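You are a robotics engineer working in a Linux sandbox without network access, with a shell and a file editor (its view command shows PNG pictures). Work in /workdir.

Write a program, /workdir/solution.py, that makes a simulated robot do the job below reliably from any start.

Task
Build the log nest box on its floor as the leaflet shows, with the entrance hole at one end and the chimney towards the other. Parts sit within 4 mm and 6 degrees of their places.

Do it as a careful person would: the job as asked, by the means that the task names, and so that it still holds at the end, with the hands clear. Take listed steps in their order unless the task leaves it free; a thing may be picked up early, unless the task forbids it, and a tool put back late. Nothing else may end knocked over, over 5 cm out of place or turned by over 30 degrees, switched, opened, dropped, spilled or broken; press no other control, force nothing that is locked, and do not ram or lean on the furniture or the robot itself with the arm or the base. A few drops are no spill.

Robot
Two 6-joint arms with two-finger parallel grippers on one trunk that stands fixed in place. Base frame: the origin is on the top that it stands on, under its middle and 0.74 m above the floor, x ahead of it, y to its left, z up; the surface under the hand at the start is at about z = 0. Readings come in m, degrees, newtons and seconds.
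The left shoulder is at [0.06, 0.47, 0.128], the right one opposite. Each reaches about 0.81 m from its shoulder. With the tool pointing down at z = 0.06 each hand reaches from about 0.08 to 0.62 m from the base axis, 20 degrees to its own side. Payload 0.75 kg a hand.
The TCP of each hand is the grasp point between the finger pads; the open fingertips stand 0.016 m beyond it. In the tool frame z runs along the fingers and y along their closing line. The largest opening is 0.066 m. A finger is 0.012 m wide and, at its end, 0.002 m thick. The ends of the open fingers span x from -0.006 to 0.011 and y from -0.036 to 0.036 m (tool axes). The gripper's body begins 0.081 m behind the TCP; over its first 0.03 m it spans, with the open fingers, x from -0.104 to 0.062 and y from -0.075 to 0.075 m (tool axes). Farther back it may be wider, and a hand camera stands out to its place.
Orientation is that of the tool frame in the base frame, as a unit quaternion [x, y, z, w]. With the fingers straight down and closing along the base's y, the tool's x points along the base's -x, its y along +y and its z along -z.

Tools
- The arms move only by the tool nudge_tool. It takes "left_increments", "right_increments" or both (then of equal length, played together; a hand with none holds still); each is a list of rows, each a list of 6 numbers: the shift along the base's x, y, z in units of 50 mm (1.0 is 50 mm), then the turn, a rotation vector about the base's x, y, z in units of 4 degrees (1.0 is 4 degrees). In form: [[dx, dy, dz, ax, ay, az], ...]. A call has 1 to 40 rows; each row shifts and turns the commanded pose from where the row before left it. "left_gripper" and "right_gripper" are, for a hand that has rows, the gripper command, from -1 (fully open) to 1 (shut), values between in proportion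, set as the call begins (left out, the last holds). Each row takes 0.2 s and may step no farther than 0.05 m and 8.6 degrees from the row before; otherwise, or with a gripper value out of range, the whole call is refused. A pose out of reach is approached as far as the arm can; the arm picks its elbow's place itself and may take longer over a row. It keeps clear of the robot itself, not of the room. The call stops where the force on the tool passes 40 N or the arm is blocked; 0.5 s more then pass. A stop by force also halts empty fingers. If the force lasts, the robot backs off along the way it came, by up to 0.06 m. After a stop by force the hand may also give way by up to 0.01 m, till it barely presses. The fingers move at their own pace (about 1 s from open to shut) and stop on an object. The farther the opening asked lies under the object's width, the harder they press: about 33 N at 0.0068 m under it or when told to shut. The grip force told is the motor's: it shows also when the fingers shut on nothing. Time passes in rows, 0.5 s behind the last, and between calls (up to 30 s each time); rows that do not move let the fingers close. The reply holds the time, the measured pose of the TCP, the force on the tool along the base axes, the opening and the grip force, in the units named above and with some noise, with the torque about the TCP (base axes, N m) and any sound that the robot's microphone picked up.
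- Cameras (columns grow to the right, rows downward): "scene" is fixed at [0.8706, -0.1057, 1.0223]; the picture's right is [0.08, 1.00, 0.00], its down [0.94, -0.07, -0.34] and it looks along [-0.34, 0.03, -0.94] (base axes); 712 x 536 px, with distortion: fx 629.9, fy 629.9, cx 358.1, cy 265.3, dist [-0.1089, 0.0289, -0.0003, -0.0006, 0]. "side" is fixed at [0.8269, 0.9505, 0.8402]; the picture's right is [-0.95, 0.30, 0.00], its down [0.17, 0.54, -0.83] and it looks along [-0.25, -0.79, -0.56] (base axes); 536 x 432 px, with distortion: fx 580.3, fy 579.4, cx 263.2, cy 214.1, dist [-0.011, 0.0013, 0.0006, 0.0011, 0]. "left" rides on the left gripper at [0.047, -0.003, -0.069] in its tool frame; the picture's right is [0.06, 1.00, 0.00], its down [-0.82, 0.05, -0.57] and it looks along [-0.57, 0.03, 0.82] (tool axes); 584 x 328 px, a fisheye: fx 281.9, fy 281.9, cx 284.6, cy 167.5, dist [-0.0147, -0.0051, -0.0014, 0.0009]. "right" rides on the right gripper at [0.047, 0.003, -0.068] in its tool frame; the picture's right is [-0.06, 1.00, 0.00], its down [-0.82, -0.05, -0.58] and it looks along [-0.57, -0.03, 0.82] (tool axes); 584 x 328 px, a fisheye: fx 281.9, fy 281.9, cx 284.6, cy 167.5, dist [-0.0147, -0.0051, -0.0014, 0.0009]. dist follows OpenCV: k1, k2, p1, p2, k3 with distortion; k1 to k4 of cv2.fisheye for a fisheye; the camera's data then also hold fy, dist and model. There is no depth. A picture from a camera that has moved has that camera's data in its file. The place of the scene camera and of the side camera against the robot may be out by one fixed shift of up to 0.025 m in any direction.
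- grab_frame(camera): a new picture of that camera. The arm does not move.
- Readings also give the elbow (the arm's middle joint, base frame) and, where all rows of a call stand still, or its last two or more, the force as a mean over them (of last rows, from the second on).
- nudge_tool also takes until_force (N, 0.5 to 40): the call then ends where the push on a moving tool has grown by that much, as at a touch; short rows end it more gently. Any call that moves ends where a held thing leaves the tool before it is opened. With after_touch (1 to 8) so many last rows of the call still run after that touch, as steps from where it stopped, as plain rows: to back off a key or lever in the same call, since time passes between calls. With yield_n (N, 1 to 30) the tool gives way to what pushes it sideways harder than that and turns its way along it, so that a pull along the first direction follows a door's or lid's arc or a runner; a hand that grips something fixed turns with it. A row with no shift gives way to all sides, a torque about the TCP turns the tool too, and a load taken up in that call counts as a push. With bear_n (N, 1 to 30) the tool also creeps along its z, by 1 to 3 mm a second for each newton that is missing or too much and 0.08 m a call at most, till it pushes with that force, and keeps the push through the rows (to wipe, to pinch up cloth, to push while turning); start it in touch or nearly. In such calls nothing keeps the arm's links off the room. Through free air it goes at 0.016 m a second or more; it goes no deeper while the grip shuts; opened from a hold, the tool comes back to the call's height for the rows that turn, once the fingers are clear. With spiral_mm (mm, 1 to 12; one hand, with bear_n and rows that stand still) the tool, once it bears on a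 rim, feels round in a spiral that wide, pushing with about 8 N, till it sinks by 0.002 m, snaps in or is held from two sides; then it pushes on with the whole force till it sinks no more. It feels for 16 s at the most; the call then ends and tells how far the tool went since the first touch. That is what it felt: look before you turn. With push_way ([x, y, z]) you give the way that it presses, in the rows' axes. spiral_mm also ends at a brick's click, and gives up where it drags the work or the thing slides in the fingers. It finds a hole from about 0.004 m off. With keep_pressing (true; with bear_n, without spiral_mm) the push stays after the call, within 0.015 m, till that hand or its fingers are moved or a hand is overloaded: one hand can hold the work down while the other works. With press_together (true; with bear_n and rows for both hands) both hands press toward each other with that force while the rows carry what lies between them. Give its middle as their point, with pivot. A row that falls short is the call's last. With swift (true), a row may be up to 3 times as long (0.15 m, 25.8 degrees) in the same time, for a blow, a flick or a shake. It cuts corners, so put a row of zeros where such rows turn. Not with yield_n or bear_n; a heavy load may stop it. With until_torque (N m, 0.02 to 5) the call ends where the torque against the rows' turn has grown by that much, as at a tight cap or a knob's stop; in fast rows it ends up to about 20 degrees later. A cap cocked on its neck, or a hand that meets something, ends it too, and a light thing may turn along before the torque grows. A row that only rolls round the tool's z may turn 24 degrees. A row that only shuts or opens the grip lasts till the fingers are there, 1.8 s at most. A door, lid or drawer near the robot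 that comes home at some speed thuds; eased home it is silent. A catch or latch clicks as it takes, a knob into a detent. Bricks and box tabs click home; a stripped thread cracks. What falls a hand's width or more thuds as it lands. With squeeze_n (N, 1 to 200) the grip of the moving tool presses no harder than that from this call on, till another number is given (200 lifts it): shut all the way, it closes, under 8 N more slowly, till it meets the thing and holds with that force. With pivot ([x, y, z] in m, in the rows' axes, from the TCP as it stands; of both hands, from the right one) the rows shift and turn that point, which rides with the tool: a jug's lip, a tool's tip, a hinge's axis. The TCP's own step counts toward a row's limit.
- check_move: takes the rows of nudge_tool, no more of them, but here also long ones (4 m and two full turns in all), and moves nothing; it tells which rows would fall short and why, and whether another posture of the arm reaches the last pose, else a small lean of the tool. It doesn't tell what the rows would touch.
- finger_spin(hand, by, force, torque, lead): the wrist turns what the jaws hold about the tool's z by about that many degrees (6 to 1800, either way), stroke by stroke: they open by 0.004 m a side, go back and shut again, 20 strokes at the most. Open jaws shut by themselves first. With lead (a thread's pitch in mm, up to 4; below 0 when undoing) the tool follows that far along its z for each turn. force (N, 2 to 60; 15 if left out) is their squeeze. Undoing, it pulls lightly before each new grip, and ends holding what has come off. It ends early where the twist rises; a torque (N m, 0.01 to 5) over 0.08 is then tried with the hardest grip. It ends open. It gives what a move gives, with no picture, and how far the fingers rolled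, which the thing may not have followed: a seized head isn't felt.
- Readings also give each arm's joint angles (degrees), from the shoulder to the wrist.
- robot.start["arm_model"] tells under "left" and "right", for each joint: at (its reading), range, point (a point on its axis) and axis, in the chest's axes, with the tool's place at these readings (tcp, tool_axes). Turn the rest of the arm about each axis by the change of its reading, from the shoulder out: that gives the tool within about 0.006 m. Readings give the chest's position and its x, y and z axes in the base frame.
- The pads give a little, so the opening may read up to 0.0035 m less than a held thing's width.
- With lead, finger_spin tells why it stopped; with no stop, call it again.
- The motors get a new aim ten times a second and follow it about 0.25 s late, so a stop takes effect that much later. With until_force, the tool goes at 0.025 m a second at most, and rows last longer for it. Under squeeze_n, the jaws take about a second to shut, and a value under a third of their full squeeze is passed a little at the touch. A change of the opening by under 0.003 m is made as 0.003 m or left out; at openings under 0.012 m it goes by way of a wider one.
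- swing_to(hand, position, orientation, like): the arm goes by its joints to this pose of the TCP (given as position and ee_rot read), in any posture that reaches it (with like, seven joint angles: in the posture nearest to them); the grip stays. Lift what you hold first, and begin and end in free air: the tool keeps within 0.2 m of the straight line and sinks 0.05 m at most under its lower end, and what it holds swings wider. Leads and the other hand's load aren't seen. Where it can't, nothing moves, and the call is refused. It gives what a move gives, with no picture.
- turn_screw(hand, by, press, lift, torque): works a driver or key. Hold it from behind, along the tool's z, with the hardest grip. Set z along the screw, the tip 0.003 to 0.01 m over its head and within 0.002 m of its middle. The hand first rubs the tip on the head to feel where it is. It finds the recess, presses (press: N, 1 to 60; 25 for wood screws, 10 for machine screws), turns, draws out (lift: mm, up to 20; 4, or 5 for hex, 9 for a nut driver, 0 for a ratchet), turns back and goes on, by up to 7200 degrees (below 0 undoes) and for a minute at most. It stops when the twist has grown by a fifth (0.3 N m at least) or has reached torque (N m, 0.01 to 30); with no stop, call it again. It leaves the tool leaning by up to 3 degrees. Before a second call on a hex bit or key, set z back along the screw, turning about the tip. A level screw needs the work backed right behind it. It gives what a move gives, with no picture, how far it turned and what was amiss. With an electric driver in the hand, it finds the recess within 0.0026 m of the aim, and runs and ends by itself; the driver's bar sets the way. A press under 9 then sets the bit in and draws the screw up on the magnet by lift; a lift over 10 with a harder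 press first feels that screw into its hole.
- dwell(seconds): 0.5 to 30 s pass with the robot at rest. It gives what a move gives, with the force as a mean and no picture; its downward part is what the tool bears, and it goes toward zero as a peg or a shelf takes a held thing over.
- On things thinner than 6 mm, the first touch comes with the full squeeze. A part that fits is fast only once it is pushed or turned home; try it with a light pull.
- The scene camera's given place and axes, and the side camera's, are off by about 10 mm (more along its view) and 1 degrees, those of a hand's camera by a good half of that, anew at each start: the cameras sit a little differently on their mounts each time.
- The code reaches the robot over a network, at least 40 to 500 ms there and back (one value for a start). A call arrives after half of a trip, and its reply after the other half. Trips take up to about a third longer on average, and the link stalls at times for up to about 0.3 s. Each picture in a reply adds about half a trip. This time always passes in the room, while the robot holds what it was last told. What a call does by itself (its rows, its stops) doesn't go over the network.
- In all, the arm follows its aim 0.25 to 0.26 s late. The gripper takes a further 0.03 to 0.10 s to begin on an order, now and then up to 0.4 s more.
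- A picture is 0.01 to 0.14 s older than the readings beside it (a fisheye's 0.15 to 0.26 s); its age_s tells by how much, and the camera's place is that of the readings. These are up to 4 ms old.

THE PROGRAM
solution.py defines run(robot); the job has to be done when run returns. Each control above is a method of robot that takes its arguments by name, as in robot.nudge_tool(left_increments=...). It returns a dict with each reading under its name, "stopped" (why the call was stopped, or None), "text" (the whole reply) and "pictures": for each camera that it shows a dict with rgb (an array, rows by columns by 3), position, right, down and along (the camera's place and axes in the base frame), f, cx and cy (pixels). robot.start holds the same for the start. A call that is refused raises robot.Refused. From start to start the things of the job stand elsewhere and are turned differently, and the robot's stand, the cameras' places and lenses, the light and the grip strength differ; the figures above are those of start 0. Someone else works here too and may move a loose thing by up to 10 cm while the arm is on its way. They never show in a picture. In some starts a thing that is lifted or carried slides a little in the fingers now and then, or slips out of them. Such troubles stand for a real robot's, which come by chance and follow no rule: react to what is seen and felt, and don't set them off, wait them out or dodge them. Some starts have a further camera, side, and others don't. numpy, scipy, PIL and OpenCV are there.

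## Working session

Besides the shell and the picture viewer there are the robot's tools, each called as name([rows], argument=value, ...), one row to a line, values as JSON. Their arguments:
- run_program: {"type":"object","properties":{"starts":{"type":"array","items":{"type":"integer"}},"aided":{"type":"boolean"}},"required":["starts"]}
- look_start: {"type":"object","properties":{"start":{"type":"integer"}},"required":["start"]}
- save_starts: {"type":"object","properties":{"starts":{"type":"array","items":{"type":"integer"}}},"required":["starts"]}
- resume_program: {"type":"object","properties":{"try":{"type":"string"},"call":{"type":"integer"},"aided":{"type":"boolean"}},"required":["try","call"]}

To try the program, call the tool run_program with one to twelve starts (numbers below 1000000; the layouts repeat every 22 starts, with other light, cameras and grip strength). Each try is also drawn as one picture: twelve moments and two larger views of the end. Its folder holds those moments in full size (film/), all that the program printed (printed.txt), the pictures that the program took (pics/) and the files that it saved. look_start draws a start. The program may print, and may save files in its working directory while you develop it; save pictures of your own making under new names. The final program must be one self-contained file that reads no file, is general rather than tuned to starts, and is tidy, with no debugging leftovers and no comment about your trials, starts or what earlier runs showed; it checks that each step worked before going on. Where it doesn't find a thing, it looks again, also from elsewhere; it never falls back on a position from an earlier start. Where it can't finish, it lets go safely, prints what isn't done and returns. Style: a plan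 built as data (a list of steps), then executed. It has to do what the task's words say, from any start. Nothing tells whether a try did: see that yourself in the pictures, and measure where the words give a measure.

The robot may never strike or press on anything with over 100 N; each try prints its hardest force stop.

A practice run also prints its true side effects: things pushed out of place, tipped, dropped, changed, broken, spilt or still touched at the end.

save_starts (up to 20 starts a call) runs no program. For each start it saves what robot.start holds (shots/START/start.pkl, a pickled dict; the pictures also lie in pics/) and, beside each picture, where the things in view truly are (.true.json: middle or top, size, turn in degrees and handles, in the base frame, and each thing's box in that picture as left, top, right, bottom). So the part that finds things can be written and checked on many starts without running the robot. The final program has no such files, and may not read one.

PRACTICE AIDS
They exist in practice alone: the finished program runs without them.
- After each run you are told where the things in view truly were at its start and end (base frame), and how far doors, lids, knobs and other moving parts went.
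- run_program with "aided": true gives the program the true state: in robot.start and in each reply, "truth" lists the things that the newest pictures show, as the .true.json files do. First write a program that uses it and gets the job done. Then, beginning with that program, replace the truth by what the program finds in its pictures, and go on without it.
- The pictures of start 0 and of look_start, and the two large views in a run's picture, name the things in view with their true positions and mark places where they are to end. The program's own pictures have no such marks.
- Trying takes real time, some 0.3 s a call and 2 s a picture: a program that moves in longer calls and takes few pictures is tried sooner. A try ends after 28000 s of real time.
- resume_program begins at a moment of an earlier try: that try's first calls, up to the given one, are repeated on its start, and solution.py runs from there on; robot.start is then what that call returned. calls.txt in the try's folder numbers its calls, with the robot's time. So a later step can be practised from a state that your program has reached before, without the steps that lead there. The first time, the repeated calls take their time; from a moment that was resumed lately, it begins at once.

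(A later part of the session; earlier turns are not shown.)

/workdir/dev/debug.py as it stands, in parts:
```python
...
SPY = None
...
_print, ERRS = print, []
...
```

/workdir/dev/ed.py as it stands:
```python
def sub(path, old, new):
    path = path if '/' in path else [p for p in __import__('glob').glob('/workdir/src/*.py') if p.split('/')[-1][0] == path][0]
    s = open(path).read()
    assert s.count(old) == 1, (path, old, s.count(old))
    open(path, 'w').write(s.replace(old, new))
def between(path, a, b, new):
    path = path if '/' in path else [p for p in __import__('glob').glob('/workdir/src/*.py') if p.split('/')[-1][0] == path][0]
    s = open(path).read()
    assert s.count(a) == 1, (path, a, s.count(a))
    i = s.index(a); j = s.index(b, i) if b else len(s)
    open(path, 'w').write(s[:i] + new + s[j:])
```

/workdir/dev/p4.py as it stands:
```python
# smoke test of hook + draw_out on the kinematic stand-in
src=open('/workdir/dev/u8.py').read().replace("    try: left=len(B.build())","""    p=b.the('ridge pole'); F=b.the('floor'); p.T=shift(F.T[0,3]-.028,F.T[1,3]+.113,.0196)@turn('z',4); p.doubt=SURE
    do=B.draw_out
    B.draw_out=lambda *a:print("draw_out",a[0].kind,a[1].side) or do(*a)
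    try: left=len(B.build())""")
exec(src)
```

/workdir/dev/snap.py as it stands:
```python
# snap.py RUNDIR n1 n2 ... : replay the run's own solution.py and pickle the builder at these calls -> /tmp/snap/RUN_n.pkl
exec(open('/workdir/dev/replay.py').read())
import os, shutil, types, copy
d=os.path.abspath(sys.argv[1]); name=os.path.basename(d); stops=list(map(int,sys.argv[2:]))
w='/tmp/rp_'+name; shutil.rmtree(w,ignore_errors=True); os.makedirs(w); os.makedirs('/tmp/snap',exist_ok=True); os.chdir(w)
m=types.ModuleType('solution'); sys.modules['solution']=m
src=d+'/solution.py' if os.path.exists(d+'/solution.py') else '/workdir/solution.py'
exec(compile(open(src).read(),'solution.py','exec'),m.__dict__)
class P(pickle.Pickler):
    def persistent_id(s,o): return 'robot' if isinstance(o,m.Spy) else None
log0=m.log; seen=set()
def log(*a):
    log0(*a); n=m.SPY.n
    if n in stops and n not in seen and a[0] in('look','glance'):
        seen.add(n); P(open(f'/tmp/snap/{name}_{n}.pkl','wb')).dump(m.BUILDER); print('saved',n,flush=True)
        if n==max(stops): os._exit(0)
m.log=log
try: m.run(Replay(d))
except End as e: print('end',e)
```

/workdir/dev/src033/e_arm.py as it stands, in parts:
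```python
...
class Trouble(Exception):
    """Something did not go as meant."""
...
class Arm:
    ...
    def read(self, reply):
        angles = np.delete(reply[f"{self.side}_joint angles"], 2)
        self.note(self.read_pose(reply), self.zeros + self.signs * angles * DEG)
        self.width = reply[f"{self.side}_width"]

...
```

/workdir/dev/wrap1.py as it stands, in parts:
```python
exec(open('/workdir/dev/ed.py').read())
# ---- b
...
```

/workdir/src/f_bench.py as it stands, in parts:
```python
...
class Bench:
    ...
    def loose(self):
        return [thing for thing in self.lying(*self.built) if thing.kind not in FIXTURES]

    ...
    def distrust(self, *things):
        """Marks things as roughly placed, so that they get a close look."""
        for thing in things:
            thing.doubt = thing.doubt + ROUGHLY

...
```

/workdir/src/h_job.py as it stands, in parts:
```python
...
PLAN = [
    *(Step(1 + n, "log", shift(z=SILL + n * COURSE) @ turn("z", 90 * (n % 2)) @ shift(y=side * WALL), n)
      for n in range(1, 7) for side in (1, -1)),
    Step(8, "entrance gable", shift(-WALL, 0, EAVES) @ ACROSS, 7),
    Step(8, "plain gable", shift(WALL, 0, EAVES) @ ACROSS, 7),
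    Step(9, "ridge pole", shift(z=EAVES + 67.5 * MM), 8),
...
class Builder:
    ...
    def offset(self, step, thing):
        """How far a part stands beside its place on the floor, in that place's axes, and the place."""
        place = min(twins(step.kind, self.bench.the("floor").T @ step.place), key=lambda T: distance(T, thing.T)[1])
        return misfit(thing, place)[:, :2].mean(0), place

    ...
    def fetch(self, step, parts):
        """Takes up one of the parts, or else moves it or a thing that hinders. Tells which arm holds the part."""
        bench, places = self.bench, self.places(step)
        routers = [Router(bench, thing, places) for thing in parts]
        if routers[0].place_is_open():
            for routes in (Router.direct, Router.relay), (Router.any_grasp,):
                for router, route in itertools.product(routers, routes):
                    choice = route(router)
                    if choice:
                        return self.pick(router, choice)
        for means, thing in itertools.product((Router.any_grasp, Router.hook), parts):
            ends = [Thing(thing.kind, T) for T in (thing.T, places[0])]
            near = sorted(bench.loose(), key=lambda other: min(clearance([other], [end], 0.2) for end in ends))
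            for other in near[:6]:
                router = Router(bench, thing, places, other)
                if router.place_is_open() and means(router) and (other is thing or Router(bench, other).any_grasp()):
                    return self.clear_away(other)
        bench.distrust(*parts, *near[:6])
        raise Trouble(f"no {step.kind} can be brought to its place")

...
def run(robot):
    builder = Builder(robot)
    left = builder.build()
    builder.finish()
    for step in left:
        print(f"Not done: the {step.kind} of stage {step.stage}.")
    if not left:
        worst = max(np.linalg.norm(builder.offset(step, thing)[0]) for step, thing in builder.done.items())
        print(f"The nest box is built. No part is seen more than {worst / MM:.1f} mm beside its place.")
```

```bash
cd /workdir; export OMP_NUM_THREADS=1; python3 - <<'E'
exec(open('/workdir/dev/ed.py').read())
sub('h', '''        bench.distrust(*parts, *near[:6])
''', '''        bench.distrust(*bench.loose())
''')
sub('h', '''        worst = max(np.linalg.norm(builder.offset(step, thing)[0]) for step, thing in builder.done.items())
''', '''        in_sight = [step for step in PLAN if step.kind != "ridge pole"]
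        worst = max(np.linalg.norm(builder.offset(step, builder.done[step])[0]) for step in in_sight)
''')
E
cat dev/mk.sh; cat dev/wrap_roll.py; cat dev/wrap_tip.py | head -40; sed -n 120,200p dev/debug.py
```

```text
#!/bin/bash
# mk.sh [final | extra.py]
cd /workdir
if [ "$1" = final ]; then cat src/*.py > solution.py; else cat src/*.py > solution.py; echo >> solution.py; cat dev/tools.py $1 dev/debug.py >> solution.py; fi
python3 -m py_compile solution.py && wc -l solution.py

_check = Bench.check_roll
def _check1(self, pole, views):
    T = pole.T; known = self.besides(pole); spot = pose(pole.middle) @ turn("z", heading(pole.T))
    v = [replace(pole, T=spot @ r) for r in ROLLS[pole.kind]]
    s = [refine(views, known, x, self.the('board')) for x in v]; p = preference(views, known, v[1], v[0]); _check(self, pole, views)
    log('ROLL', 'flat' if abs(T[2, 2]) > .7 else 'tipped', 'f %.2f t %.2f pref %.2f' % (*s, p), 'down %.2f' % views[0].T[2, 2], 'FLIP' * (pole.T is not T))
    if pole.T is not T: _print('roll flipped to', 'flat' if abs(pole.T[2, 2]) > .7 else 'tipped', 'call', SPY.n)
Bench.check_roll = _check1

exec_src = None
def shove_in(self, th, gap_mm):
    b = self.bench; floor = b.the('floor')
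    side = max((floor.T @ turn('z', d) for d in range(0, 360, 90)), key=lambda T: T[:3, 0] @ (th.middle - floor.middle))
    mid = apply(inverse(side), th.middle); half = 7.6 * MM if 'pole' in th.kind else 10.8 * MM
    goal = 93.4 * MM + 11.3 * MM + gap_mm * MM
    way = pose((goal - mid[0] - 12 * MM) * side[:3, 0]); spot = apply(side, np.array([mid[0] + half + 16 * MM, mid[1], 12 * MM]))
    r = Router(b, th); options = []
    for yaw, lean, roll in itertools.product(range(0, 360, 20), (0, 15, 30), range(0, 360, 30)):
        T = inverse(th.T) @ tool_pose(*spot, yaw, lean) @ turn('z', roll) @ pose(-PINCH)
        if (th.T @ T)[:3, 2] @ side[:3, 0] < .3:
            options += [(r.strain(a, th.T, T) + r.strain(a, way @ th.T, T) + 1 - abs((th.T @ T)[:3, 1] @ side[:3, 0]), (a, Grasp(T, T, 0, 0))) for a in b.arms]
    c = cheapest(options, lambda c: r.squeeze(c[0], th.T, c[1].T, 0) + r.squeeze(c[0], way @ th.T, c[1].T, 0), 12, 1500)
    if not c: raise Trouble('no shove')
    arm, touch = c; self.approach(arm, th, touch, 0); b.failures.pop(); T = th.T @ touch.T
    arm.move(arm.posture(way @ T), pace=.15, touching=True)
    arm.move(arm.raised(arm.q, 60 * MM), pace=.5); b.park(arm)
_carry0, SHOVED = Builder.carry_out, []
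def _carry1(self, step):
    if START not in TIP and step.kind == 'ridge pole' and not SHOVED and self.bench.the('ridge pole'):
        shove_in(self, self.bench.the('ridge pole'), (START * 5) % 14); SHOVED.append(1); return
    _carry0(self, step)
Builder.carry_out = _carry1
_draw = Builder.draw_out
def _draw1(self, th, arm, touch, way):
    f = self.bench.the('floor'); _print('hook', th.kind, arm.side, (th.middle - f.middle)[:2] * 1e3, round(heading(th.T)), 'call', SPY.n); _draw(self, th, arm, touch, way)
Builder.draw_out = _draw1

TIP, TIPPED_ONCE, _check = (157, 158, 160, 165), [], Bench.check_roll
def _check1(self, pole, views):
    if TIPPED_ONCE == [1]: return
    T = pole.T; known = self.besides(pole); v = [replace(pole, T=levelled(T) @ r) for r in ROLLS[pole.kind]]
    s = [refine(views, known, x, self.the('board')) for x in v]; p = preference(views, known, v[1], v[0]); _check(self, pole, views)
    log('ROLL', 'flat' if abs(T[2, 2]) > .7 else 'tipped', '%.2f %.2f rival %.2f' % (*s, p), 'FLIP' * (pole.T is not T))
    if pole.T is not T: _print('roll flipped to', 'flat' if abs(pole.T[2, 2]) > .7 else 'tipped', 'call', SPY.n)
Bench.check_roll = _check1
_carry2 = Builder.carry_out
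def _carry3(self, step):
    if START in TIP and step.kind == 'ridge pole' and not TIPPED_ONCE:
def tell_apart(self, thing, views):
    e = dict(self.evidence); k = thing.kind; T = thing.T; _tell(self, thing, views)
    if e != self.evidence: log('evidence', k, {m: round(float(v), 2) for m, v in self.evidence.items()}, 'FLIP' * bool(k != thing.kind or distance(T, thing.T)[1] > 90))
Bench.tell_apart = tell_apart
START = int(os.getcwd().split('start')[-1]) if 'start' in os.getcwd() else 0
DICE, DROPS = np.random.default_rng(START), []
_travel = Bench.travel
def travel(self, arm, goal, opening=None, make_room=True):
    if 500000 <= START < 600000 and arm.load and len(DROPS) < 5 and DICE.random() < .2:
        way = self.way(arm, goal, opening)
        if way and self.apart(arm, goal) > .035:
            way = [arm.q] + way; k = int(np.argmax([np.abs(b - a)[[0, 2, 5]].sum() for a, b in zip(way, way[1:])]))
            arm.move(*way[1:k + 1], way[k] + DICE.uniform(.1, 1) * (way[k + 1] - way[k]))
            DROPS.append(1); log('HOOK DROP', arm.load.kind, arm.load.middle * 1e3)
            arm.set_opening(min(arm.thickness + .012, FULL_WIDTH)); arm.set_opening(0); raise Trouble('hook drop')
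    return _travel(self, arm, goal, opening, make_room)
Bench.travel = travel
_run = run
def run(robot):
    global SPY
    SPY = Spy(robot)
    try: _run(SPY); SPY.grab_frame(camera='scene'); report(BUILDER.bench)
    except SystemExit: _print('exceptions')
    except Exception: print(traceback.format_exc()[-900:]); log(traceback.format_exc())
    pickle.dump((robot.start, SPY.tape), open('tape.pkl', 'wb'))
```

```bash
cd /workdir; cat src/a_geometry.py src/e_arm.py
```

```text
import collections
import copy
import itertools
from dataclasses import dataclass, replace

import cv2
import numpy as np
from scipy.linalg import block_diag, eigh
from scipy.spatial import ConvexHull
from scipy.spatial.transform import Rotation

MM = 0.001
DEG = np.pi / 180


# ---------------------------------------------------------------- rigid poses (4 x 4 matrices)

def pose(position=(0, 0, 0), rotation=None):
    T = np.eye(4)
    T[:3, 3] = position
    if rotation is not None:
        T[:3, :3] = rotation
    return T


def turn(axis, degrees):
    """The pose that turns about the x, y or z axis."""
    i, j = {"x": (1, 2), "y": (2, 0), "z": (0, 1)}[axis]
    c, s = np.cos(degrees * DEG), np.sin(degrees * DEG)
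    T = np.eye(4)
    T[i, i], T[i, j], T[j, i], T[j, j] = c, -s, s, c
    return T


def shift(x=0.0, y=0.0, z=0.0):
    return pose((x, y, z))


def inverse(T):
    return pose(-T[:3, :3].T @ T[:3, 3], T[:3, :3].T)


def apply(T, points):
    return points @ T[:3, :3].T + T[:3, 3]


def unit(v):
    return v / np.maximum(np.linalg.norm(v, axis=-1, keepdims=True), 1e-12)


def moved(T, step):
    """T after a shift and a turn about its own origin, both given in the base axes."""
    return pose(T[:3, 3] + step[:3], cv2.Rodrigues(np.array(step[3:], float))[0] @ T[:3, :3])


def gap(T, origin):
    """The step for which moved(origin, step) is T."""
    rotation = Rotation.from_matrix(T[:3, :3] @ origin[:3, :3].T).as_rotvec()
    return np.concatenate([T[:3, 3] - origin[:3, 3], rotation])


def distance(T, other):
    """Metres and degrees between two poses."""
    step = gap(T, other)
    return np.linalg.norm(step[:3]), np.linalg.norm(step[3:]) / DEG


def heading(T):
    return np.arctan2(T[1, 0], T[0, 0]) / DEG


def cross_matrix(v):
    return np.array([[0, -v[2], v[1]], [v[2], 0, -v[0]], [-v[1], v[0], 0]])


def spread(mm, degrees, axes=np.eye(3)):
    """The covariance of a pose with these standard deviations along and about the axes."""
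    scale = block_diag(axes, axes) * np.concatenate([np.ones(3) * mm * MM, np.ones(3) * degrees * DEG])
    return scale @ scale.T


def carried(lever):
    """Turns a small step of a body about one point into its step about the point that lies a lever away."""
    A = np.eye(6)
    A[:3, 3:] = -cross_matrix(lever)
    return A


def motions(centre, steps):
    """A stack of poses, one for each step about the centre."""
    stack = np.tile(np.eye(4), (len(steps), 1, 1))
    stack[:, :3, :3] = Rotation.from_rotvec(steps[:, 3:]).as_matrix()
    stack[:, :3, 3] = centre - stack[:, :3, :3] @ centre + steps[:, :3]
    return stack


# ---------------------------------------------------------------- an arm: where it truly is, and how to move it

class Trouble(Exception):
    """Something did not go as meant."""


PINCH = np.array([2.9, 0, 10]) * MM
FULL_WIDTH = 66 * MM
SHOULDER, WRIST = np.eye(6, dtype=bool)[1], np.arange(6) > 2

# How much each way of missing a pose matters.
TAKING = np.repeat([1.0 * MM, 1.2 * DEG], 3)
SEATING = np.array([0.5 * MM, 0.5 * MM, 0.5 * MM, 1.0 * DEG, 1.0 * DEG, 0.4 * DEG])
RUBBING = SEATING * (1, 1, 1, 3, 3, 1)

# For each joint: how far it sags for each unit of weight on it, how far friction holds it back without and for each
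# unit of weight, how all that drifts with the posture, and how it scatters from move to move.
SAG, PLAY, BINDING, DRIFT, SCATTER = np.array([
    (0, 0.15, 0.17, 0.86, 0.4, 0), (0.3, 0.05, 0.92, 0.07, 0.05, 0.28), (0, 0.1, -0.12, 0, 0, 0),
    (0.06, 0.1, 0.1, 0.05, 0.05, 0.06), (0.07, 0.13, 0.12, 0.17, 0.19, 0.18)]) * DEG

# What separates the true pose from the readings: the joints' zeros, their give under the arm's weight,
# the places of the base and of the tool, and a rest that holds only near the present posture.
ZEROS, GIVE, BASE, TOOL, REST = (slice(n, n + 6) for n in range(0, 30, 6))
ERRORS = np.repeat([(2.2 * DEG, 2.2 * DEG), (0.3 * DEG, 0.6 * DEG),
                    (20 * MM, 0.7 * DEG), (MM, 0.5 * DEG), (1.2 * MM, 0.3 * DEG)], 3)


def tool_pose(x, y, z, yaw=0, lean=0):
    return shift(x, y, z) @ turn("z", yaw) @ turn("y", 180 - lean)


def weight(q):
    """What each joint bears of the arm's own weight."""
    (s, s3, s4), (c, c3, c4) = (f([q[1] + q[2], q[3], q[4]]) for f in (np.sin, np.cos))
    elbow = 3.7 * s + 0.8 * (s * c4 + c * c3 * s4)
    return np.array([0, 6 * np.sin(q[1]) + elbow, elbow, -0.8 * s * s3 * s4, 0.8 * (c * s4 + s * c3 * c4), 0])


class Arm:
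    def __init__(self, robot, side):
        self.robot, self.side = robot, side
        start = robot.start
        model, chest = start["arm_model"][side], np.array(start["chest position"])
        points = np.vstack([np.array(model["point"])[[1, 3, 5]], model["tcp"]]) + chest
        self.shoulder, self.lengths = points[0], np.linalg.norm(np.diff(points, axis=0), axis=1)
        self.q = self.inverse_kinematics(pose(points[3], np.transpose(model["tool_axes"])))
        self.signs = np.sign((self.jacobian(self.q, chest)[3:].T * np.delete(model["axis"], 2, 0)).sum(1))
        self.zeros = self.q - self.signs * np.delete(model["at"], 2) * DEG
        limits = np.sort(self.zeros + self.signs * np.delete(model["range"], 2, 0).T * DEG, axis=0)
        self.low, self.high = limits[0] + 3 * DEG, limits[1] - 3 * DEG
        self.low[[1, 2, 4]] = -25 * DEG, 17 * DEG, 12 * DEG
        self.width = start[f"{side}_width"]
        self.mount = self.read_mount = inverse(self.read_pose(start)) @ camera_pose(start["pictures"][side])
        self.error, self.doubt = np.zeros(len(ERRORS)), np.diag(ERRORS ** 2)
        # Each joint sags from its aim and stops short of it by its play. The aim itself is known only by reckoning.
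        self.aim = self.inverse_kinematics(shift(z=8 * MM) @ levelled(self.read_pose(start)))
        self.drag = np.array([np.zeros(6), SAG, PLAY])
        aim_doubt = np.repeat([2 * MM, 0.25 * DEG], 3)
        self.drag_doubt = np.diag(np.concatenate([aim_doubt, DRIFT, 0.15 * SAG, DRIFT + 0.1 * PLAY]) ** 2)
        self.idle = np.zeros(6, bool)
        self.other = self.load = self.grip = self.thickness = None

    def read_pose(self, reading):
        return pose(reading[f"{self.side}_position"], Rotation.from_quat(reading[f"{self.side}_ee_rot"]).as_matrix())

    def frames(self, q):
        frame, frames = pose(self.shoulder), []
        for axis, angle, length in zip("zyyzyz", q / DEG, (0, 0, self.lengths[0], self.lengths[1], 0, self.lengths[2])):
            frame = frame @ shift(z=length) @ turn(axis, angle)
            frames.append(frame)
        return frames

    def inverse_kinematics(self, T):
        upper, fore, tool = self.lengths
        wrist = T[:3, 3] - tool * T[:3, 2] - self.shoulder
        span = np.linalg.norm(wrist)
        if not 0.1 < span < upper + fore:
            return None
        waist, slope = np.arctan2(wrist[1], wrist[0]), np.arctan2(np.hypot(*wrist[:2]), wrist[2])
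        first = slope - np.arccos((upper ** 2 + span ** 2 - fore ** 2) / (2 * upper * span))
        second = slope + np.arccos((fore ** 2 + span ** 2 - upper ** 2) / (2 * fore * span))
        M = turn("y", -second / DEG) @ turn("z", -waist / DEG) @ T
        return np.array([waist, first, second - first, np.arctan2(M[1, 2], M[0, 2]),
                         np.arccos(np.clip(M[2, 2], -1, 1)), np.arctan2(M[2, 1], -M[2, 0])])

    def jacobian(self, q, point):
        frames = self.frames(q)
        axes = np.array([frame[:3, k] for frame, k in zip(frames, (2, 1, 1, 2, 1, 2))])
        return np.hstack([np.cross(axes, point - np.array(frames)[:, :3, 3]), axes]).T

    @staticmethod
    def bend(q, error):
        """How far the joints truly stand from their readings."""
        return error[ZEROS] + error[GIVE] * (weight(q) - (0, 6, 3, 0, 0, 0))

    def tool(self, q=None, error=None):
        """Where the tool truly is at these readings."""
        q, error = self.q if q is None else q, self.error if error is None else error
        chain = self.frames(q + self.bend(q, error))[-1]
        return moved(moved(np.eye(4), error[BASE]) @ chain @ moved(np.eye(4), error[TOOL]), error[REST])

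    def joints_for(self, T):
        """The readings at which the tool truly has this pose, or None if it is out of reach."""
        base, tool = (inverse(moved(np.eye(4), self.error[part])) for part in (BASE, TOOL))
        true = self.inverse_kinematics(base @ moved(T, -self.error[REST]) @ tool)
        if true is None:
            return None
        return true - self.bend(true - self.bend(true, self.error), self.error)

    def posture(self, T):
        q = self.joints_for(T)
        if q is None:
            raise Trouble(f"the {self.side} arm cannot reach that far")
        return q

    def overhang(self, q):
        """How far the wrist stands out from the waist's axis."""
        return self.lengths[:2] @ np.sin([q[1], q[1] + q[2]])

    def strain(self, q):
        """How awkward a posture is; infinite beyond the joints' limits."""
        if q is None or (q < self.low).any() or (q > self.high).any() or self.overhang(q) < 0.1:
            return np.inf
        spare = np.minimum(np.minimum(q - self.low, self.high - q) / DEG, 26)
        return 0.25 * ((30 / (spare + 4) - 1) ** 2).sum() + 0.05 * (q[3] ** 2 + q[5] ** 2)

    def body(self, q=None, width=None):
        """The fingers, the palm and the two links."""
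        q = self.q if q is None else q
        base, frames = moved(np.eye(4), self.error[BASE]), self.frames(q + self.bend(q, self.error))
        links = [Thing("upper arm", base @ frames[1]), Thing("forearm", base @ frames[2])]
        return gripper(self.tool(q), self.width if width is None else width) + links

    def cargo(self, q=None):
        """The load in that posture, if there is one."""
        return [Thing(self.load.kind, self.tool(q) @ self.grip)] if self.load else []

    def raised(self, q, height):
        """The posture in which shoulder and wrist have lifted the fingertips straight up by that height."""
        goal, step = shift(z=height) @ self.frames(q)[-1] @ pose(PINCH), np.zeros(6)
        for _ in range(2 * bool(height)):
            tip = self.frames(q + step)[-1] @ pose(PINCH)
            J = self.jacobian(q + step, tip[:3, 3]) * (SHOULDER | WRIST) / TAKING[:, None]
            step = np.linalg.solve(J.T @ J + 200 * np.eye(6), J.T @ (gap(goal, tip) / TAKING + J @ step))
        return np.clip(q + step, np.minimum(q, self.low), np.maximum(q, self.high))

    def lifted(self, q, level):
        """The posture in which the shoulder, and after it the elbow, have lifted the tool towards that level."""
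        for joint, least in (1, -22 * DEG), (2, 30 * DEG):
            step = np.eye(6)[joint] * DEG
            while self.tool(q)[2, 3] < level and q[joint] > least and self.overhang(q - step) > 0.14:
                q = q - step
        return q

    def withdrawn(self, height):
        """The posture in which the open fingers have left what was between them."""
        back = self.joints_for(self.tool() @ shift(z=-height))
        return back if abs(self.tool()[2, 1]) > 0.3 and back is not None else self.raised(self.q, height)

    def has_lost_load(self):
        return self.load is not None and self.width < 0.6 * self.thickness

    # -- learning from the hand's camera

    def camera(self):
        """The camera's expected pose, and how that depends on the errors."""
        T = self.tool() @ self.mount
        steps = np.eye(len(ERRORS)) * 1e-5
        return T, np.array([gap(self.tool(error=self.error + step) @ self.mount, T) for step in steps]).T / 1e-5

    def camera_doubt(self):
        H = self.camera()[1]
        return H @ self.doubt @ H.T

    def learn(self, seen, doubt_left):
        """Takes in where a fit has put the camera."""
        for _ in range(3):
            T, H = self.camera()
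            before = H @ self.doubt @ H.T
            gain = self.doubt @ H.T @ np.linalg.inv(before)
            self.error = self.error + gain @ gap(seen, T)
        left = np.linalg.inv(np.linalg.inv(doubt_left + spread(0.2, 0.05)) + 1e-3 * np.linalg.inv(before))
        self.doubt = self.doubt - gain @ (before - left) @ gain.T

    def forget(self, share, upset=0):
        """Lets that share of what is known about the rest lapse, and allows for an upset of so many times its size."""
        keep = np.ones(len(ERRORS))
        keep[REST] = 1 - share
        self.error = self.error * keep
        self.doubt = self.doubt * np.outer(keep, keep) + np.diag((1 - keep ** 2) * ERRORS ** 2)
        self.doubt[REST, REST] += np.diag((upset * ERRORS[REST]) ** 2)

    def note(self, T, q):
        """Takes in a new reading of the tool's pose together with the joint angles, which are rounded differently."""
        chain = self.frames(q)[-1]
        J = self.jacobian(q, chain[:3, 3]) * 0.05 * DEG
        q = q + 0.05 * DEG * J.T @ np.linalg.solve(J @ J.T + spread(0.1, 0.06), gap(T, chain))
        self.forget(1 - np.exp(-np.linalg.norm(q - self.q) / (60 * DEG) - 0.01))
        self.q = q
        if self.load:
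            self.load.T = self.tool() @ self.grip

    # -- moving

    def read(self, reply):
        angles = np.delete(reply[f"{self.side}_joint angles"], 2)
        self.note(self.read_pose(reply), self.zeros + self.signs * angles * DEG)
        self.width = reply[f"{self.side}_width"]

    def send(self, rows, **options):
        reply = self.robot.nudge_tool(**{f"{self.side}_increments": np.round(rows, 6).tolist()}, **options)
        self.read(reply)
        if reply["stopped"]:
            offset = self.other.aim - self.other.q
            self.other.read(reply)
            self.other.aim = self.other.q + offset
            self.break_off(f"was stopped: {reply['stopped']}")

    def break_off(self, why):
        self.aim, self.idle = self.q, np.zeros(6, bool)
        self.drag_doubt[:6, :6] += spread(3, 0.5)
        raise Trouble(f"the {self.side} arm {why}")

    def rows_to(self, aim, pace):
        """Rows that take the joints to a new aim, easing in and out."""
        for count in itertools.count(2):
            speed = np.minimum(1, np.minimum(np.arange(count) + 0.6, count - 0.6 - np.arange(count)) / 2.5)
            shares = np.cumsum([0, *speed]) / speed.sum()
            path = [self.frames(self.aim + share * (aim - self.aim))[-1] for share in shares]
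            steps = np.array([gap(after, before) for before, after in zip(path, path[1:])])
            if (np.linalg.norm(steps.reshape(-1, 2, 3), axis=2) < pace * np.array([45 * MM, 8.2 * DEG])).all():
                self.aim = aim
                return list(steps / np.repeat([50 * MM, 4 * DEG], 3))

    def move(self, *goals, pace=1.0, touching=False, bearing=False, opening=None):
        """Takes the readings through these postures, allowing for sag and play. Idle joints rest amid their play."""
        options = {} if opening is None else {f"{self.side}_gripper": 1 - 2 * opening / FULL_WIDTH}
        start, way, rows = self.q, np.zeros(6), []
        for before, goal in zip((start,) + goals, goals):
            way = np.where(np.abs(goal - before) > 0.02 * DEG, np.sign(goal - before), way)
            way[SHOULDER & bearing] = 1
            sag, play = self.sag_and_play(goal)
            aim = np.where(self.idle & (way == 0), self.aim, goal - sag + way * play)
            rows += self.rows_to(aim, pace) + [np.zeros(6)]
        self.idle = way == 0
        for first in range(0, len(rows), 40):
            self.send(rows[first:first + 40], **options)
        if np.abs(self.q - goals[-1]).max() > 8 * DEG:
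            self.break_off("did not get where it was sent")
        if not touching:
            self.learn_drag(goals[-1], way, min(1, np.linalg.norm(goals[-1] - start) / (40 * DEG)))

    def sag_and_play(self, q):
        return self.drag[0] + self.drag[1] * weight(q), np.maximum(0, self.drag[2] + BINDING * np.abs(weight(q)))

    def learn_drag(self, goal, way, change):
        """Corrects the aim, the sag and the play by how far the joints that moved or slipped have missed their goal."""
        self.drag_doubt[6:, 6:] += np.diag(np.outer([0.2 + change, 0, 0.1 + 0.4 * change], DRIFT).ravel() ** 2)
        miss = self.q - goal
        slip = 0.5 * np.sign(miss) * (way == 0) * ~WRIST * (np.abs(miss) > 0.15 * DEG)
        moving = way + slip != 0
        T = self.frames(self.aim)[-1]
        from_pose = np.linalg.inv(self.jacobian(self.aim, T[:3, 3])) @ block_diag(np.eye(3), T[:3, :3])
        H = np.hstack([from_pose, np.eye(6), np.diag(weight(goal)), -np.diag(way + slip)])[moving]
        scatter = np.diag(((1 + 0.5 * change + 2 * np.abs(slip)) * SCATTER)[moving] ** 2)
        gain = self.drag_doubt @ H.T @ np.linalg.inv(H @ self.drag_doubt @ H.T + scatter)
        step = (gain @ np.clip(miss + slip * self.sag_and_play(goal)[1], -DEG, DEG)[moving]).reshape(4, 6)
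        self.aim, self.drag = self.aim + from_pose @ step[0], self.drag + step[1:]
        self.drag_doubt = self.drag_doubt - gain @ H @ self.drag_doubt

    def set_opening(self, opening, **options):
        self.send([np.zeros(6)], **{f"{self.side}_gripper": 1 - 2 * opening / FULL_WIDTH}, **options)

    def nearest_posture(self, T, point, tolerance, waist=False, elbow=False):
        """The posture nearest to a pose, at a point, that moves waist and elbow only if told, and its likely miss."""
        free, lever = np.array([waist, 1, elbow, 1, 1, 1], bool), inverse(T) @ pose(point)
        q = np.where(free, self.posture(T) if elbow else self.q, self.q)
        for _ in range(4):
            tip = self.tool(q) @ lever
            J = self.jacobian(q + self.bend(q, self.error), tip[:3, 3] - self.error[BASE][:3]) / tolerance[:, None]
            miss = gap(pose(point), tip) / tolerance
            q[free] += np.linalg.lstsq(J[:, free], miss, rcond=None)[0]
        return q, miss @ miss + ((J * SCATTER * free) ** 2).sum()

    def poise(self, T, point, tolerance, height):
        """Brings the tool to that height, from where shoulder and wrist can lower it to a pose. Tells the way gone."""
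        start = self.tool()
        for _ in range(4):
            options = [self.nearest_posture(T, point, tolerance, waist, elbow) for elbow in (0, 1) for waist in (0, 1)]
            above = self.raised(min(options, key=lambda option: option[1])[0], height)
            if (np.abs(above - self.q) < np.array([0.01, 0.35, 0.01, 0.7, 0.7, 1]) * DEG).all():
                break
            self.move(np.where(SHOULDER & (np.abs(above - self.q) < 0.35 * DEG), self.q, above), pace=0.4)
        return distance(self.tool(), start)[0]

    def descend(self, T, point, tolerance, pace, bearing=False):
        """Trims the wrist, and then lowers the tool straight to a pose."""
        goal, _ = self.nearest_posture(T, point, tolerance)
        height = apply(self.tool() - self.tool(goal), PINCH)[2]
        trimmed = [] if bearing or height < 4 * MM else [self.raised(goal, height - MM)]
        self.move(*trimmed, goal, pace=pace, touching=True, bearing=bearing)
```

```bash
cd /workdir; export OMP_NUM_THREADS=1; pkill -f dev/snap.py; cat > dev/wrap_dup.py <<'E'

_carry0, DUP = Builder.carry_out, set()
def _carry1(self, step):
    b = self.bench
    if step.stage == 3 and 3 not in DUP:
        DUP.add(3); b.distrust(*b.loose()); _print('distrust all, call', SPY.n); raise Trouble('harness: distrust all')
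    logs = [t for t in b.loose() if t.kind == 'log']
    if step.stage == 7 and 7 not in DUP and len(logs) == 2 and not any(a.load for a in b.arms):
        DUP.add(7); logs[1].T = logs[0].T.copy(); _print('duplicate, call', SPY.n)
    _carry0(self, step)
Builder.carry_out = _carry1
E
bash dev/mk.sh; (FROM=9 timeout 400 python3 dev/p4.py 9 | tail -5) & (timeout 400 python3 dev/u8.py 15 | tail -5); wait; bash dev/mk.sh dev/wrap_dup.py
```

```text
2544 solution.py
9 False [] 9.2s 10 31
9 True ['Lrid(412,92) o-24 l40 c0 w40', 'gap19', '>Rrid(331,-65) o12 l-30 c0 w40', 'NEAR14'] 5.6s 31 87
10 True ['Lroo(422,259) o-13 l30 c0 w52', 'gap12', '>Rroo(329,0) o13 l-50 c0 w52'] 5.3s 52 150
11 True ['Lchi(642,340) o0 l0 c50 w49'] 2.5s 64 177
9 left 0 {'pick': 3, 'hand': 2, 'near14': 1} cpu 36 sim 177
8 True ['Rpla(350,-295) o0 l0 c0 w46'] 1.5s 154 301
9 True ['Lrid(430,122) o24 l-50 c0 w40', 'gap20', '>Rrid(333,-65) o-12 l20 c0 w40'] 7.3s 175 355
10 True ['Lroo(421,262) o-13 l50 c0 w52', 'gap13', '>Rroo(330,-60) o13 l-20 c0 w52', 'NEAR14'] 7.3s 198 427
11 True ['Lchi(584,339) o0 l0 c50 w49'] 2.7s 210 453
15 left 0 {'pick': 17, 'hand': 2, 'near14': 1} cpu 58 sim 453
2555 solution.py
```

run_program(starts=[200,209,201,204], aided=false)

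```text
start 200: the program ran to its end; ended at 3647 s after 2807 calls; force stops 0; side effects: none; picture: runs/036_start200/film.png
truly, at the start (base frame, m): nest box floor middle [0.428, -0.069, 0.027], turned 179.0 degrees; notched log middle [0.572, -0.215, 0.024], turned 180.0 degrees; notched log middle [0.572, -0.268, 0.024], turned 180.0 degrees; notched log middle [0.572, -0.321, 0.024], turned 180.0 degrees; notched log middle [0.572, -0.374, 0.024], turned 180.0 degrees; notched log middle [0.572, -0.427, 0.024], turned 180.0 degrees; notched log middle [0.572, -0.48, 0.024], turned 180.0 degrees; notched log middle [0.455, -0.295, 0.024], turned 90.0 degrees; notched log middle [0.403, -0.295, 0.024], turned 90.0 degrees; notched log middle [0.64, -0.07, 0.024], turned 90.0 degrees; notched log middle [0.585, -0.07, 0.024], turned 90.0 degrees; notched log middle [0.64, 0.13, 0.024], turned 90.0 degrees; notched log middle [0.43, 0.067, 0.024], turned 180.0 degrees; entrance gable middle [0.585, 0.13, 0.05], turned 90.0 degrees; plain gable middle [0.35, -0.295, 0.05], turned 90.0 degrees; ridge pole middle [0.43, 0.122, 0.02], turned 90.0 degrees
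truly, at the end (base frame, m): nest box floor middle [0.428, -0.052, 0.027], turned -178.0 degrees; notched log middle [0.373, -0.053, 0.054], turned -88.0 degrees; notched log middle [0.479, -0.421, 0.023], turned -150.0 degrees; notched log middle [0.375, -0.052, 0.102], turned -88.0 degrees; notched log middle [0.374, -0.052, 0.078], turned -88.0 degrees; notched log middle [0.486, -0.048, 0.078], turned -88.0 degrees; notched log middle [0.432, -0.105, 0.09], turned -178.0 degrees; notched log middle [0.427, 0.006, 0.066], turned 2.0 degrees; notched log middle [0.432, -0.106, 0.066], turned 2.0 degrees; notched log middle [0.485, -0.049, 0.054], turned 92.0 degrees; notched log middle [0.427, 0.004, 0.042], turned 2.0 degrees; notched log middle [0.428, 0.007, 0.09], turned -178.0 degrees; notched log middle [0.431, -0.108, 0.042], turned -178.0 degrees; entrance gable middle [0.478, 0.492, 0.038], turned 150.0 degrees; plain gable middle [0.35, -0.293, 0.05], turned 90.0 degrees; ridge pole middle [0.43, 0.124, 0.02], turned 90.0 degrees
distrust all, call 89
duplicate, call 439

start 209: the program ran to its end; ended at 1120 s after 638 calls; force stops 0; side effects: none; picture: runs/036_start209/film.png
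truly, at the start (base frame, m): nest box floor middle [0.417, -0.065, 0.027], turned 1.0 degrees; notched log middle [0.572, -0.215, 0.024], turned 180.0 degrees; notched log middle [0.572, -0.268, 0.024], turned 180.0 degrees; notched log middle [0.572, -0.321, 0.024], turned 180.0 degrees; notched log middle [0.572, -0.374, 0.024], turned 180.0 degrees; notched log middle [0.572, -0.427, 0.024], turned 180.0 degrees; notched log middle [0.572, -0.48, 0.024], turned 180.0 degrees; notched log middle [0.455, -0.295, 0.024], turned 90.0 degrees; notched log middle [0.375, -0.323, 0.024], turned -104.0 degrees; notched log middle [0.64, -0.07, 0.024], turned 90.0 degrees; notched log middle [0.585, -0.07, 0.024], turned 90.0 degrees; notched log middle [0.64, 0.13, 0.024], turned 90.0 degrees; notched log middle [0.43, 0.067, 0.024], turned 180.0 degrees; entrance gable middle [0.585, 0.13, 0.05], turned 90.0 degrees; plain gable middle [0.292, -0.377, 0.038], turned 102.0 degrees; ridge pole middle [0.43, 0.122, 0.02], turned 90.0 degrees
truly, at the end (base frame, m): nest box floor middle [0.417, -0.065, 0.027], turned 1.0 degrees; notched log middle [0.362, -0.065, 0.054], turned -89.0 degrees; notched log middle [0.417, -0.008, 0.066], turned -179.0 degrees; notched log middle [0.474, -0.063, 0.078], turned -89.0 degrees; notched log middle [0.419, -0.121, 0.09], turned -179.0 degrees; notched log middle [0.417, -0.009, 0.09], turned -179.0 degrees; notched log middle [0.362, -0.066, 0.101], turned -89.0 degrees; notched log middle [0.419, -0.12, 0.066], turned -179.0 degrees; notched log middle [0.362, -0.065, 0.078], turned -89.0 degrees; notched log middle [0.474, -0.063, 0.054], turned 91.0 degrees; notched log middle [0.417, -0.008, 0.042], turned 1.0 degrees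; notched log middle [0.474, -0.064, 0.101], turned 91.0 degrees; notched log middle [0.419, -0.12, 0.042], turned -179.0 degrees; entrance gable middle [0.419, -0.122, 0.14], turned -179.0 degrees; plain gable middle [0.418, -0.01, 0.14], turned -179.0 degrees; ridge pole middle [0.418, -0.067, 0.169], turned 1.0 degrees
distrust all, call 80
duplicate, call 347
The nest box is built. No part is seen more than 2.4 mm beside its place.

start 201: the program ran to its end; ended at 1430 s after 888 calls; force stops 0; side effects: none; picture: runs/036_start201/film.png
truly, at the start (base frame, m): nest box floor middle [0.439, -0.069, 0.027], turned 91.0 degrees; notched log middle [0.574, -0.211, 0.024], turned -179.0 degrees; notched log middle [0.575, -0.264, 0.024], turned -179.0 degrees; notched log middle [0.576, -0.317, 0.024], turned -179.0 degrees; notched log middle [0.577, -0.37, 0.024], turned -179.0 degrees; notched log middle [0.578, -0.423, 0.024], turned -179.0 degrees; notched log middle [0.579, -0.476, 0.024], turned -179.0 degrees; notched log middle [0.458, -0.294, 0.024], turned 91.0 degrees; notched log middle [0.406, -0.295, 0.024], turned 91.0 degrees; notched log middle [0.639, -0.065, 0.024], turned 91.0 degrees; notched log middle [0.584, -0.066, 0.024], turned 91.0 degrees; notched log middle [0.635, 0.135, 0.024], turned 91.0 degrees; notched log middle [0.426, 0.068, 0.024], turned -179.0 degrees; entrance gable middle [0.564, 0.312, 0.05], turned -77.0 degrees; plain gable middle [0.3, -0.36, 0.046], turned -151.0 degrees; ridge pole middle [0.425, 0.123, 0.02], turned 91.0 degrees
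truly, at the end (base frame, m): nest box floor middle [0.441, -0.068, 0.027], turned 91.0 degrees; notched log middle [0.385, -0.069, 0.042], turned -89.0 degrees; notched log middle [0.386, -0.069, 0.066], turned -89.0 degrees; notched log middle [0.44, -0.012, 0.078], turned -179.0 degrees; notched log middle [0.498, -0.067, 0.09], turned -88.0 degrees; notched log middle [0.385, -0.07, 0.09], turned -88.0 degrees; notched log middle [0.443, -0.125, 0.101], turned -178.0 degrees; notched log middle [0.44, -0.012, 0.054], turned -179.0 degrees; notched log middle [0.498, -0.067, 0.066], turned -89.0 degrees; notched log middle [0.443, -0.124, 0.054], turned 1.0 degrees; notched log middle [0.497, -0.067, 0.042], turned 91.0 degrees; notched log middle [0.443, -0.124, 0.078], turned 1.0 degrees; notched log middle [0.44, -0.013, 0.101], turned -178.0 degrees; entrance gable middle [0.498, -0.067, 0.14], turned -89.0 degrees; plain gable middle [0.385, -0.07, 0.14], turned -89.0 degrees; ridge pole middle [0.441, -0.069, 0.169], turned -89.0 degrees
distrust all, call 98
duplicate, call 507
The nest box is built. No part is seen more than 2.1 mm beside its place.

start 204: the program ran to its end; ended at 1794 s after 986 calls; force stops 0; side effects: none; picture: runs/036_start204/film.png
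truly, at the start (base frame, m): nest box floor middle [0.435, -0.077, 0.027], turned 91.0 degrees; notched log middle [0.57, -0.22, 0.024], turned -179.0 degrees; notched log middle [0.571, -0.273, 0.024], turned -179.0 degrees; notched log middle [0.572, -0.326, 0.024], turned -179.0 degrees; notched log middle [0.594, -0.378, 0.024], turned -167.0 degrees; notched log middle [0.573, -0.432, 0.024], turned -179.0 degrees; notched log middle [0.565, -0.476, 0.024], turned -179.0 degrees; notched log middle [0.454, -0.302, 0.024], turned 91.0 degrees; notched log middle [0.402, -0.303, 0.024], turned 91.0 degrees; notched log middle [0.635, -0.074, 0.024], turned 91.0 degrees; notched log middle [0.58, -0.075, 0.024], turned 91.0 degrees; notched log middle [0.632, 0.126, 0.024], turned 91.0 degrees; notched log middle [0.423, 0.06, 0.024], turned -179.0 degrees; entrance gable middle [0.577, 0.125, 0.05], turned 91.0 degrees; plain gable middle [0.331, -0.352, 0.05], turned -88.0 degrees; ridge pole middle [0.422, 0.115, 0.02], turned 91.0 degrees
truly, at the end (base frame, m): nest box floor middle [0.423, -0.072, 0.027], turned 92.0 degrees; notched log middle [0.368, -0.072, 0.09], turned -89.0 degrees; notched log middle [0.422, -0.016, 0.054], turned -178.0 degrees; notched log middle [0.369, -0.073, 0.066], turned -88.0 degrees; notched log middle [0.426, -0.127, 0.078], turned -178.0 degrees; notched log middle [0.423, -0.015, 0.078], turned 2.0 degrees; notched log middle [0.48, -0.07, 0.09], turned -88.0 degrees; notched log middle [0.426, -0.128, 0.054], turned 2.0 degrees; notched log middle [0.368, -0.073, 0.042], turned 92.0 degrees; notched log middle [0.48, -0.071, 0.042], turned 92.0 degrees; notched log middle [0.425, -0.127, 0.101], turned 2.0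 degrees; notched log middle [0.48, -0.069, 0.066], turned 92.0 degrees; notched log middle [0.422, -0.015, 0.101], turned 1.0 degrees; entrance gable middle [0.479, -0.07, 0.14], turned 91.0 degrees; plain gable middle [0.367, -0.073, 0.14], turned -89.0 degrees; ridge pole middle [0.423, -0.072, 0.169], turned -88.0 degrees
distrust all, call 426
duplicate, call 711
The nest box is built. No part is seen more than 2.0 mm beside its place.
```

```bash
cd /workdir; for r in 200 204; do echo == $r; grep -E "=== STEP|PRINT|EXCEPTION|STOPPED|lose|hunt|clear_away" runs/036_start$r/log.txt | cut -c1-150 | head -90; done
```

```text
== 200
[26 90s] === STEP 2 log [-56.   0.  30.]
[62 132s] === STEP 2 log [56. -0. 30.]
[89 172s] === STEP 3 log [ 0. 56. 42.]
[89 172s] PRINT Stage 3: harness: distrust all.
[101 215s] === STEP 3 log [ 0. 56. 42.]
[129 257s] === STEP 3 log [  0. -56.  42.]
[136 269s] STOPPED stopped in row 7 (right hand): the held thing left the tool; the commanded pose is now the measured one time: 268.9
[136 269s] PRINT Stage 3: the right arm was stopped: stopped in row 7 (right hand): the held thing left the tool; the commanded pose is now the measur
[136 269s] > lose log
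[142 290s] === STEP 3 log [  0. -56.  42.]
[189 356s] === STEP 4 log [-56.   0.  54.]
[219 396s] === STEP 4 log [56. -0. 54.]
[255 440s] === STEP 5 log [ 0. 56. 66.]
[262 453s] STOPPED stopped in row 7 (right hand): the held thing left the tool; the commanded pose is now the measured one time: 453.4
[262 453s] PRINT Stage 5: the right arm was stopped: stopped in row 7 (right hand): the held thing left the tool; the commanded pose is now the measur
[262 453s] > lose log
[268 474s] === STEP 5 log [ 0. 56. 66.]
[271 480s] > lose log
[271 480s] PRINT Stage 5: the log is not where it was.
[275 492s] === STEP 5 log [ 0. 56. 66.]
[307 534s] === STEP 5 log [  0. -56.  66.]
[339 573s] === STEP 6 log [-56.   0.  78.]
[366 613s] === STEP 6 log [56. -0. 78.]
[366 613s] > clear_away entrance gable
[384 656s] === STEP 6 log [56. -0. 78.]
[439 724s] === STEP 7 log [ 0. 56. 90.]
[439 724s] PRINT Stage 7: no log can be brought to its place.
[452 764s] === STEP 7 log [ 0. 56. 90.]
[454 773s] PRINT Stage 7: the way to the log is no longer free.
[457 782s] === STEP 7 log [ 0. 56. 90.]
[460 790s] > lose log
[460 790s] PRINT Stage 7: the log is not where it was.
[464 802s] === STEP 7 log [ 0. 56. 90.]
[592 968s] PRINT Stage 7: the log does not go down into its place.
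[597 975s] === STEP 7 log [ 0. 56. 90.]
[712 1116s] PRINT Stage 7: the log does not go down into its place.
[724 1138s] === STEP 7 log [ 0. 56. 90.]
[759 1179s] === STEP 7 log [  0. -56.  90.]
[882 1324s] PRINT Stage 7: the log does not go down into its place.
[887 1331s] === STEP 7 log [  0. -56.  90.]
[1002 1464s] PRINT Stage 7: the log does not go down into its place.
[1015 1485s] === STEP 7 log [  0. -56.  90.]
[1136 1631s] PRINT Stage 7: the log does not go down into its place.
[1141 1638s] === STEP 7 log [  0. -56.  90.]
[1256 1770s] PRINT Stage 7: the log does not go down into its place.
[1269 1791s] === STEP 7 log [  0. -56.  90.]
[1400 1944s] PRINT Stage 7: the log does not go down into its place.
[1405 1952s] === STEP 7 log [  0. -56.  90.]
[1515 2082s] PRINT Stage 7: the log does not go down into its place.
[1527 2102s] === STEP 7 log [  0. -56.  90.]
[1658 2257s] PRINT Stage 7: the log does not go down into its place.
[1663 2264s] === STEP 7 log [  0. -56.  90.]
[1778 2395s] PRINT Stage 7: the log does not go down into its place.
[1790 2414s] === STEP 7 log [  0. -56.  90.]
[1914 2561s] PRINT Stage 7: the log does not go down into its place.
[1919 2568s] === STEP 7 log [  0. -56.  90.]
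[2034 2701s] PRINT Stage 7: the log does not go down into its place.
[2046 2721s] === STEP 7 log [  0. -56.  90.]
[2179 2877s] PRINT Stage 7: the log does not go down into its place.
[2184 2884s] === STEP 7 log [  0. -56.  90.]
[2296 3019s] PRINT Stage 7: the log does not go down into its place.
[2308 3039s] === STEP 7 log [  0. -56.  90.]
[2432 3187s] PRINT Stage 7: the log does not go down into its place.
[2437 3194s] === STEP 7 log [  0. -56.  90.]
[2548 3325s] PRINT Stage 7: the log does not go down into its place.
[2560 3344s] === STEP 7 log [  0. -56.  90.]
[2686 3490s] PRINT Stage 7: the log does not go down into its place.
[2691 3497s] === STEP 7 log [  0. -56.  90.]
[2797 3625s] PRINT Stage 7: the log does not go down into its place.
[2806 3646s] PRINT Not done: the log of stage 7.
[2806 3646s] PRINT Not done: the entrance gable of stage 8.
[2806 3646s] PRINT Not done: the plain gable of stage 8.
[2806 3646s] PRINT Not done: the ridge pole of stage 9.
[2806 3646s] PRINT Not done: the roof of stage 10.
[2806 3646s] PRINT Not done: the chimney of stage 11.
== 204
[28 103s] === STEP 2 log [-56.   0.  30.]
[38 130s] STOPPED stopped in row 27 (left hand): the held thing left the tool; the commanded pose is now the measured one time: 130.4
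[38 130s] PRINT Stage 2: the left arm was stopped: stopped in row 27 (left hand): the held thing left the tool; the commanded pose is now the measured
[38 130s] > lose log
[42 142s] > hunt
[46 155s] > lose log
[51 167s] > lose log
[55 184s] > lose log
[65 213s] > lose log
[70 222s] > lose log
[80 258s] > lose log
[88 283s] === STEP 2 log [-56.   0.  30.]
[138 351s] PRINT Stage 2: the log is no longer held as it was.
[154 386s] === STEP 2 log [-56.   0.  30.]
[169 415s] STOPPED stopped in row 8 (right hand): the held thing left the tool; the commanded pose is now the measured one time: 415.0
[169 415s] PRINT Stage 2: the right arm was stopped: stopped in row 8 (right hand): the held thing left the tool; the commanded pose is now the measur
[169 415s] > lose log
[179 447s] > lose log
[179 447s] > hunt
[184 466s] > lose log
[192 501s] > lose log
[205 535s] > lose log
[211 553s] === STEP 2 log [-56.   0.  30.]
[216 559s] PRINT Stage 2: the log is not where it was.
[222 582s] === STEP 2 log [-56.   0.  30.]
[225 590s] > lose log
[225 590s] PRINT Stage 2: the log is not where it was.
[231 616s] === STEP 2 log [-56.   0.  30.]
[262 650s] PRINT Stage 2: the right arm cannot reach that far.
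[267 659s] === STEP 2 log [-56.   0.  30.]
[276 678s] === STEP 2 log [-56.   0.  30.]
[383 800s] > lose log
[383 800s] > hunt
[390 833s] === STEP 2 log [56. -0. 30.]
[426 879s] === STEP 3 log [ 0. 56. 42.]
[426 879s] PRINT Stage 3: harness: distrust all.
[440 921s] === STEP 3 log [ 0. 56. 42.]
[471 965s] === STEP 3 log [  0. -56.  42.]
[500 1006s] === STEP 4 log [-56.   0.  54.]
[541 1066s] === STEP 4 log [56. -0. 54.]
[570 1108s] === STEP 5 log [ 0. 56. 66.]
[599 1150s] === STEP 5 log [  0. -56.  66.]
[641 1212s] > lose log
[641 1212s] > hunt
[646 1234s] === STEP 6 log [-56.   0.  78.]
[679 1284s] === STEP 6 log [56. -0. 78.]
[711 1332s] === STEP 7 log [ 0. 56. 90.]
[711 1332s] PRINT Stage 7: no log can be brought to its place.
[724 1378s] === STEP 7 log [ 0. 56. 90.]
[755 1418s] === STEP 7 log [  0. -56.  90.]
[782 1460s] === STEP 8 entrance gable [-56.   0.  90.]
[814 1500s] === STEP 8 plain gable [56.  0. 90.]
[850 1543s] === STEP 9 ridge pole [  0.    0.  157.5]
[907 1646s] === STEP 10 roof [  0.    0.  105.3]
[952 1737s] === STEP 11 chimney [ 40.2   0.  216.6]
[985 1794s] PRINT The nest box is built. No part is seen more than 2.0 mm beside its place.
```

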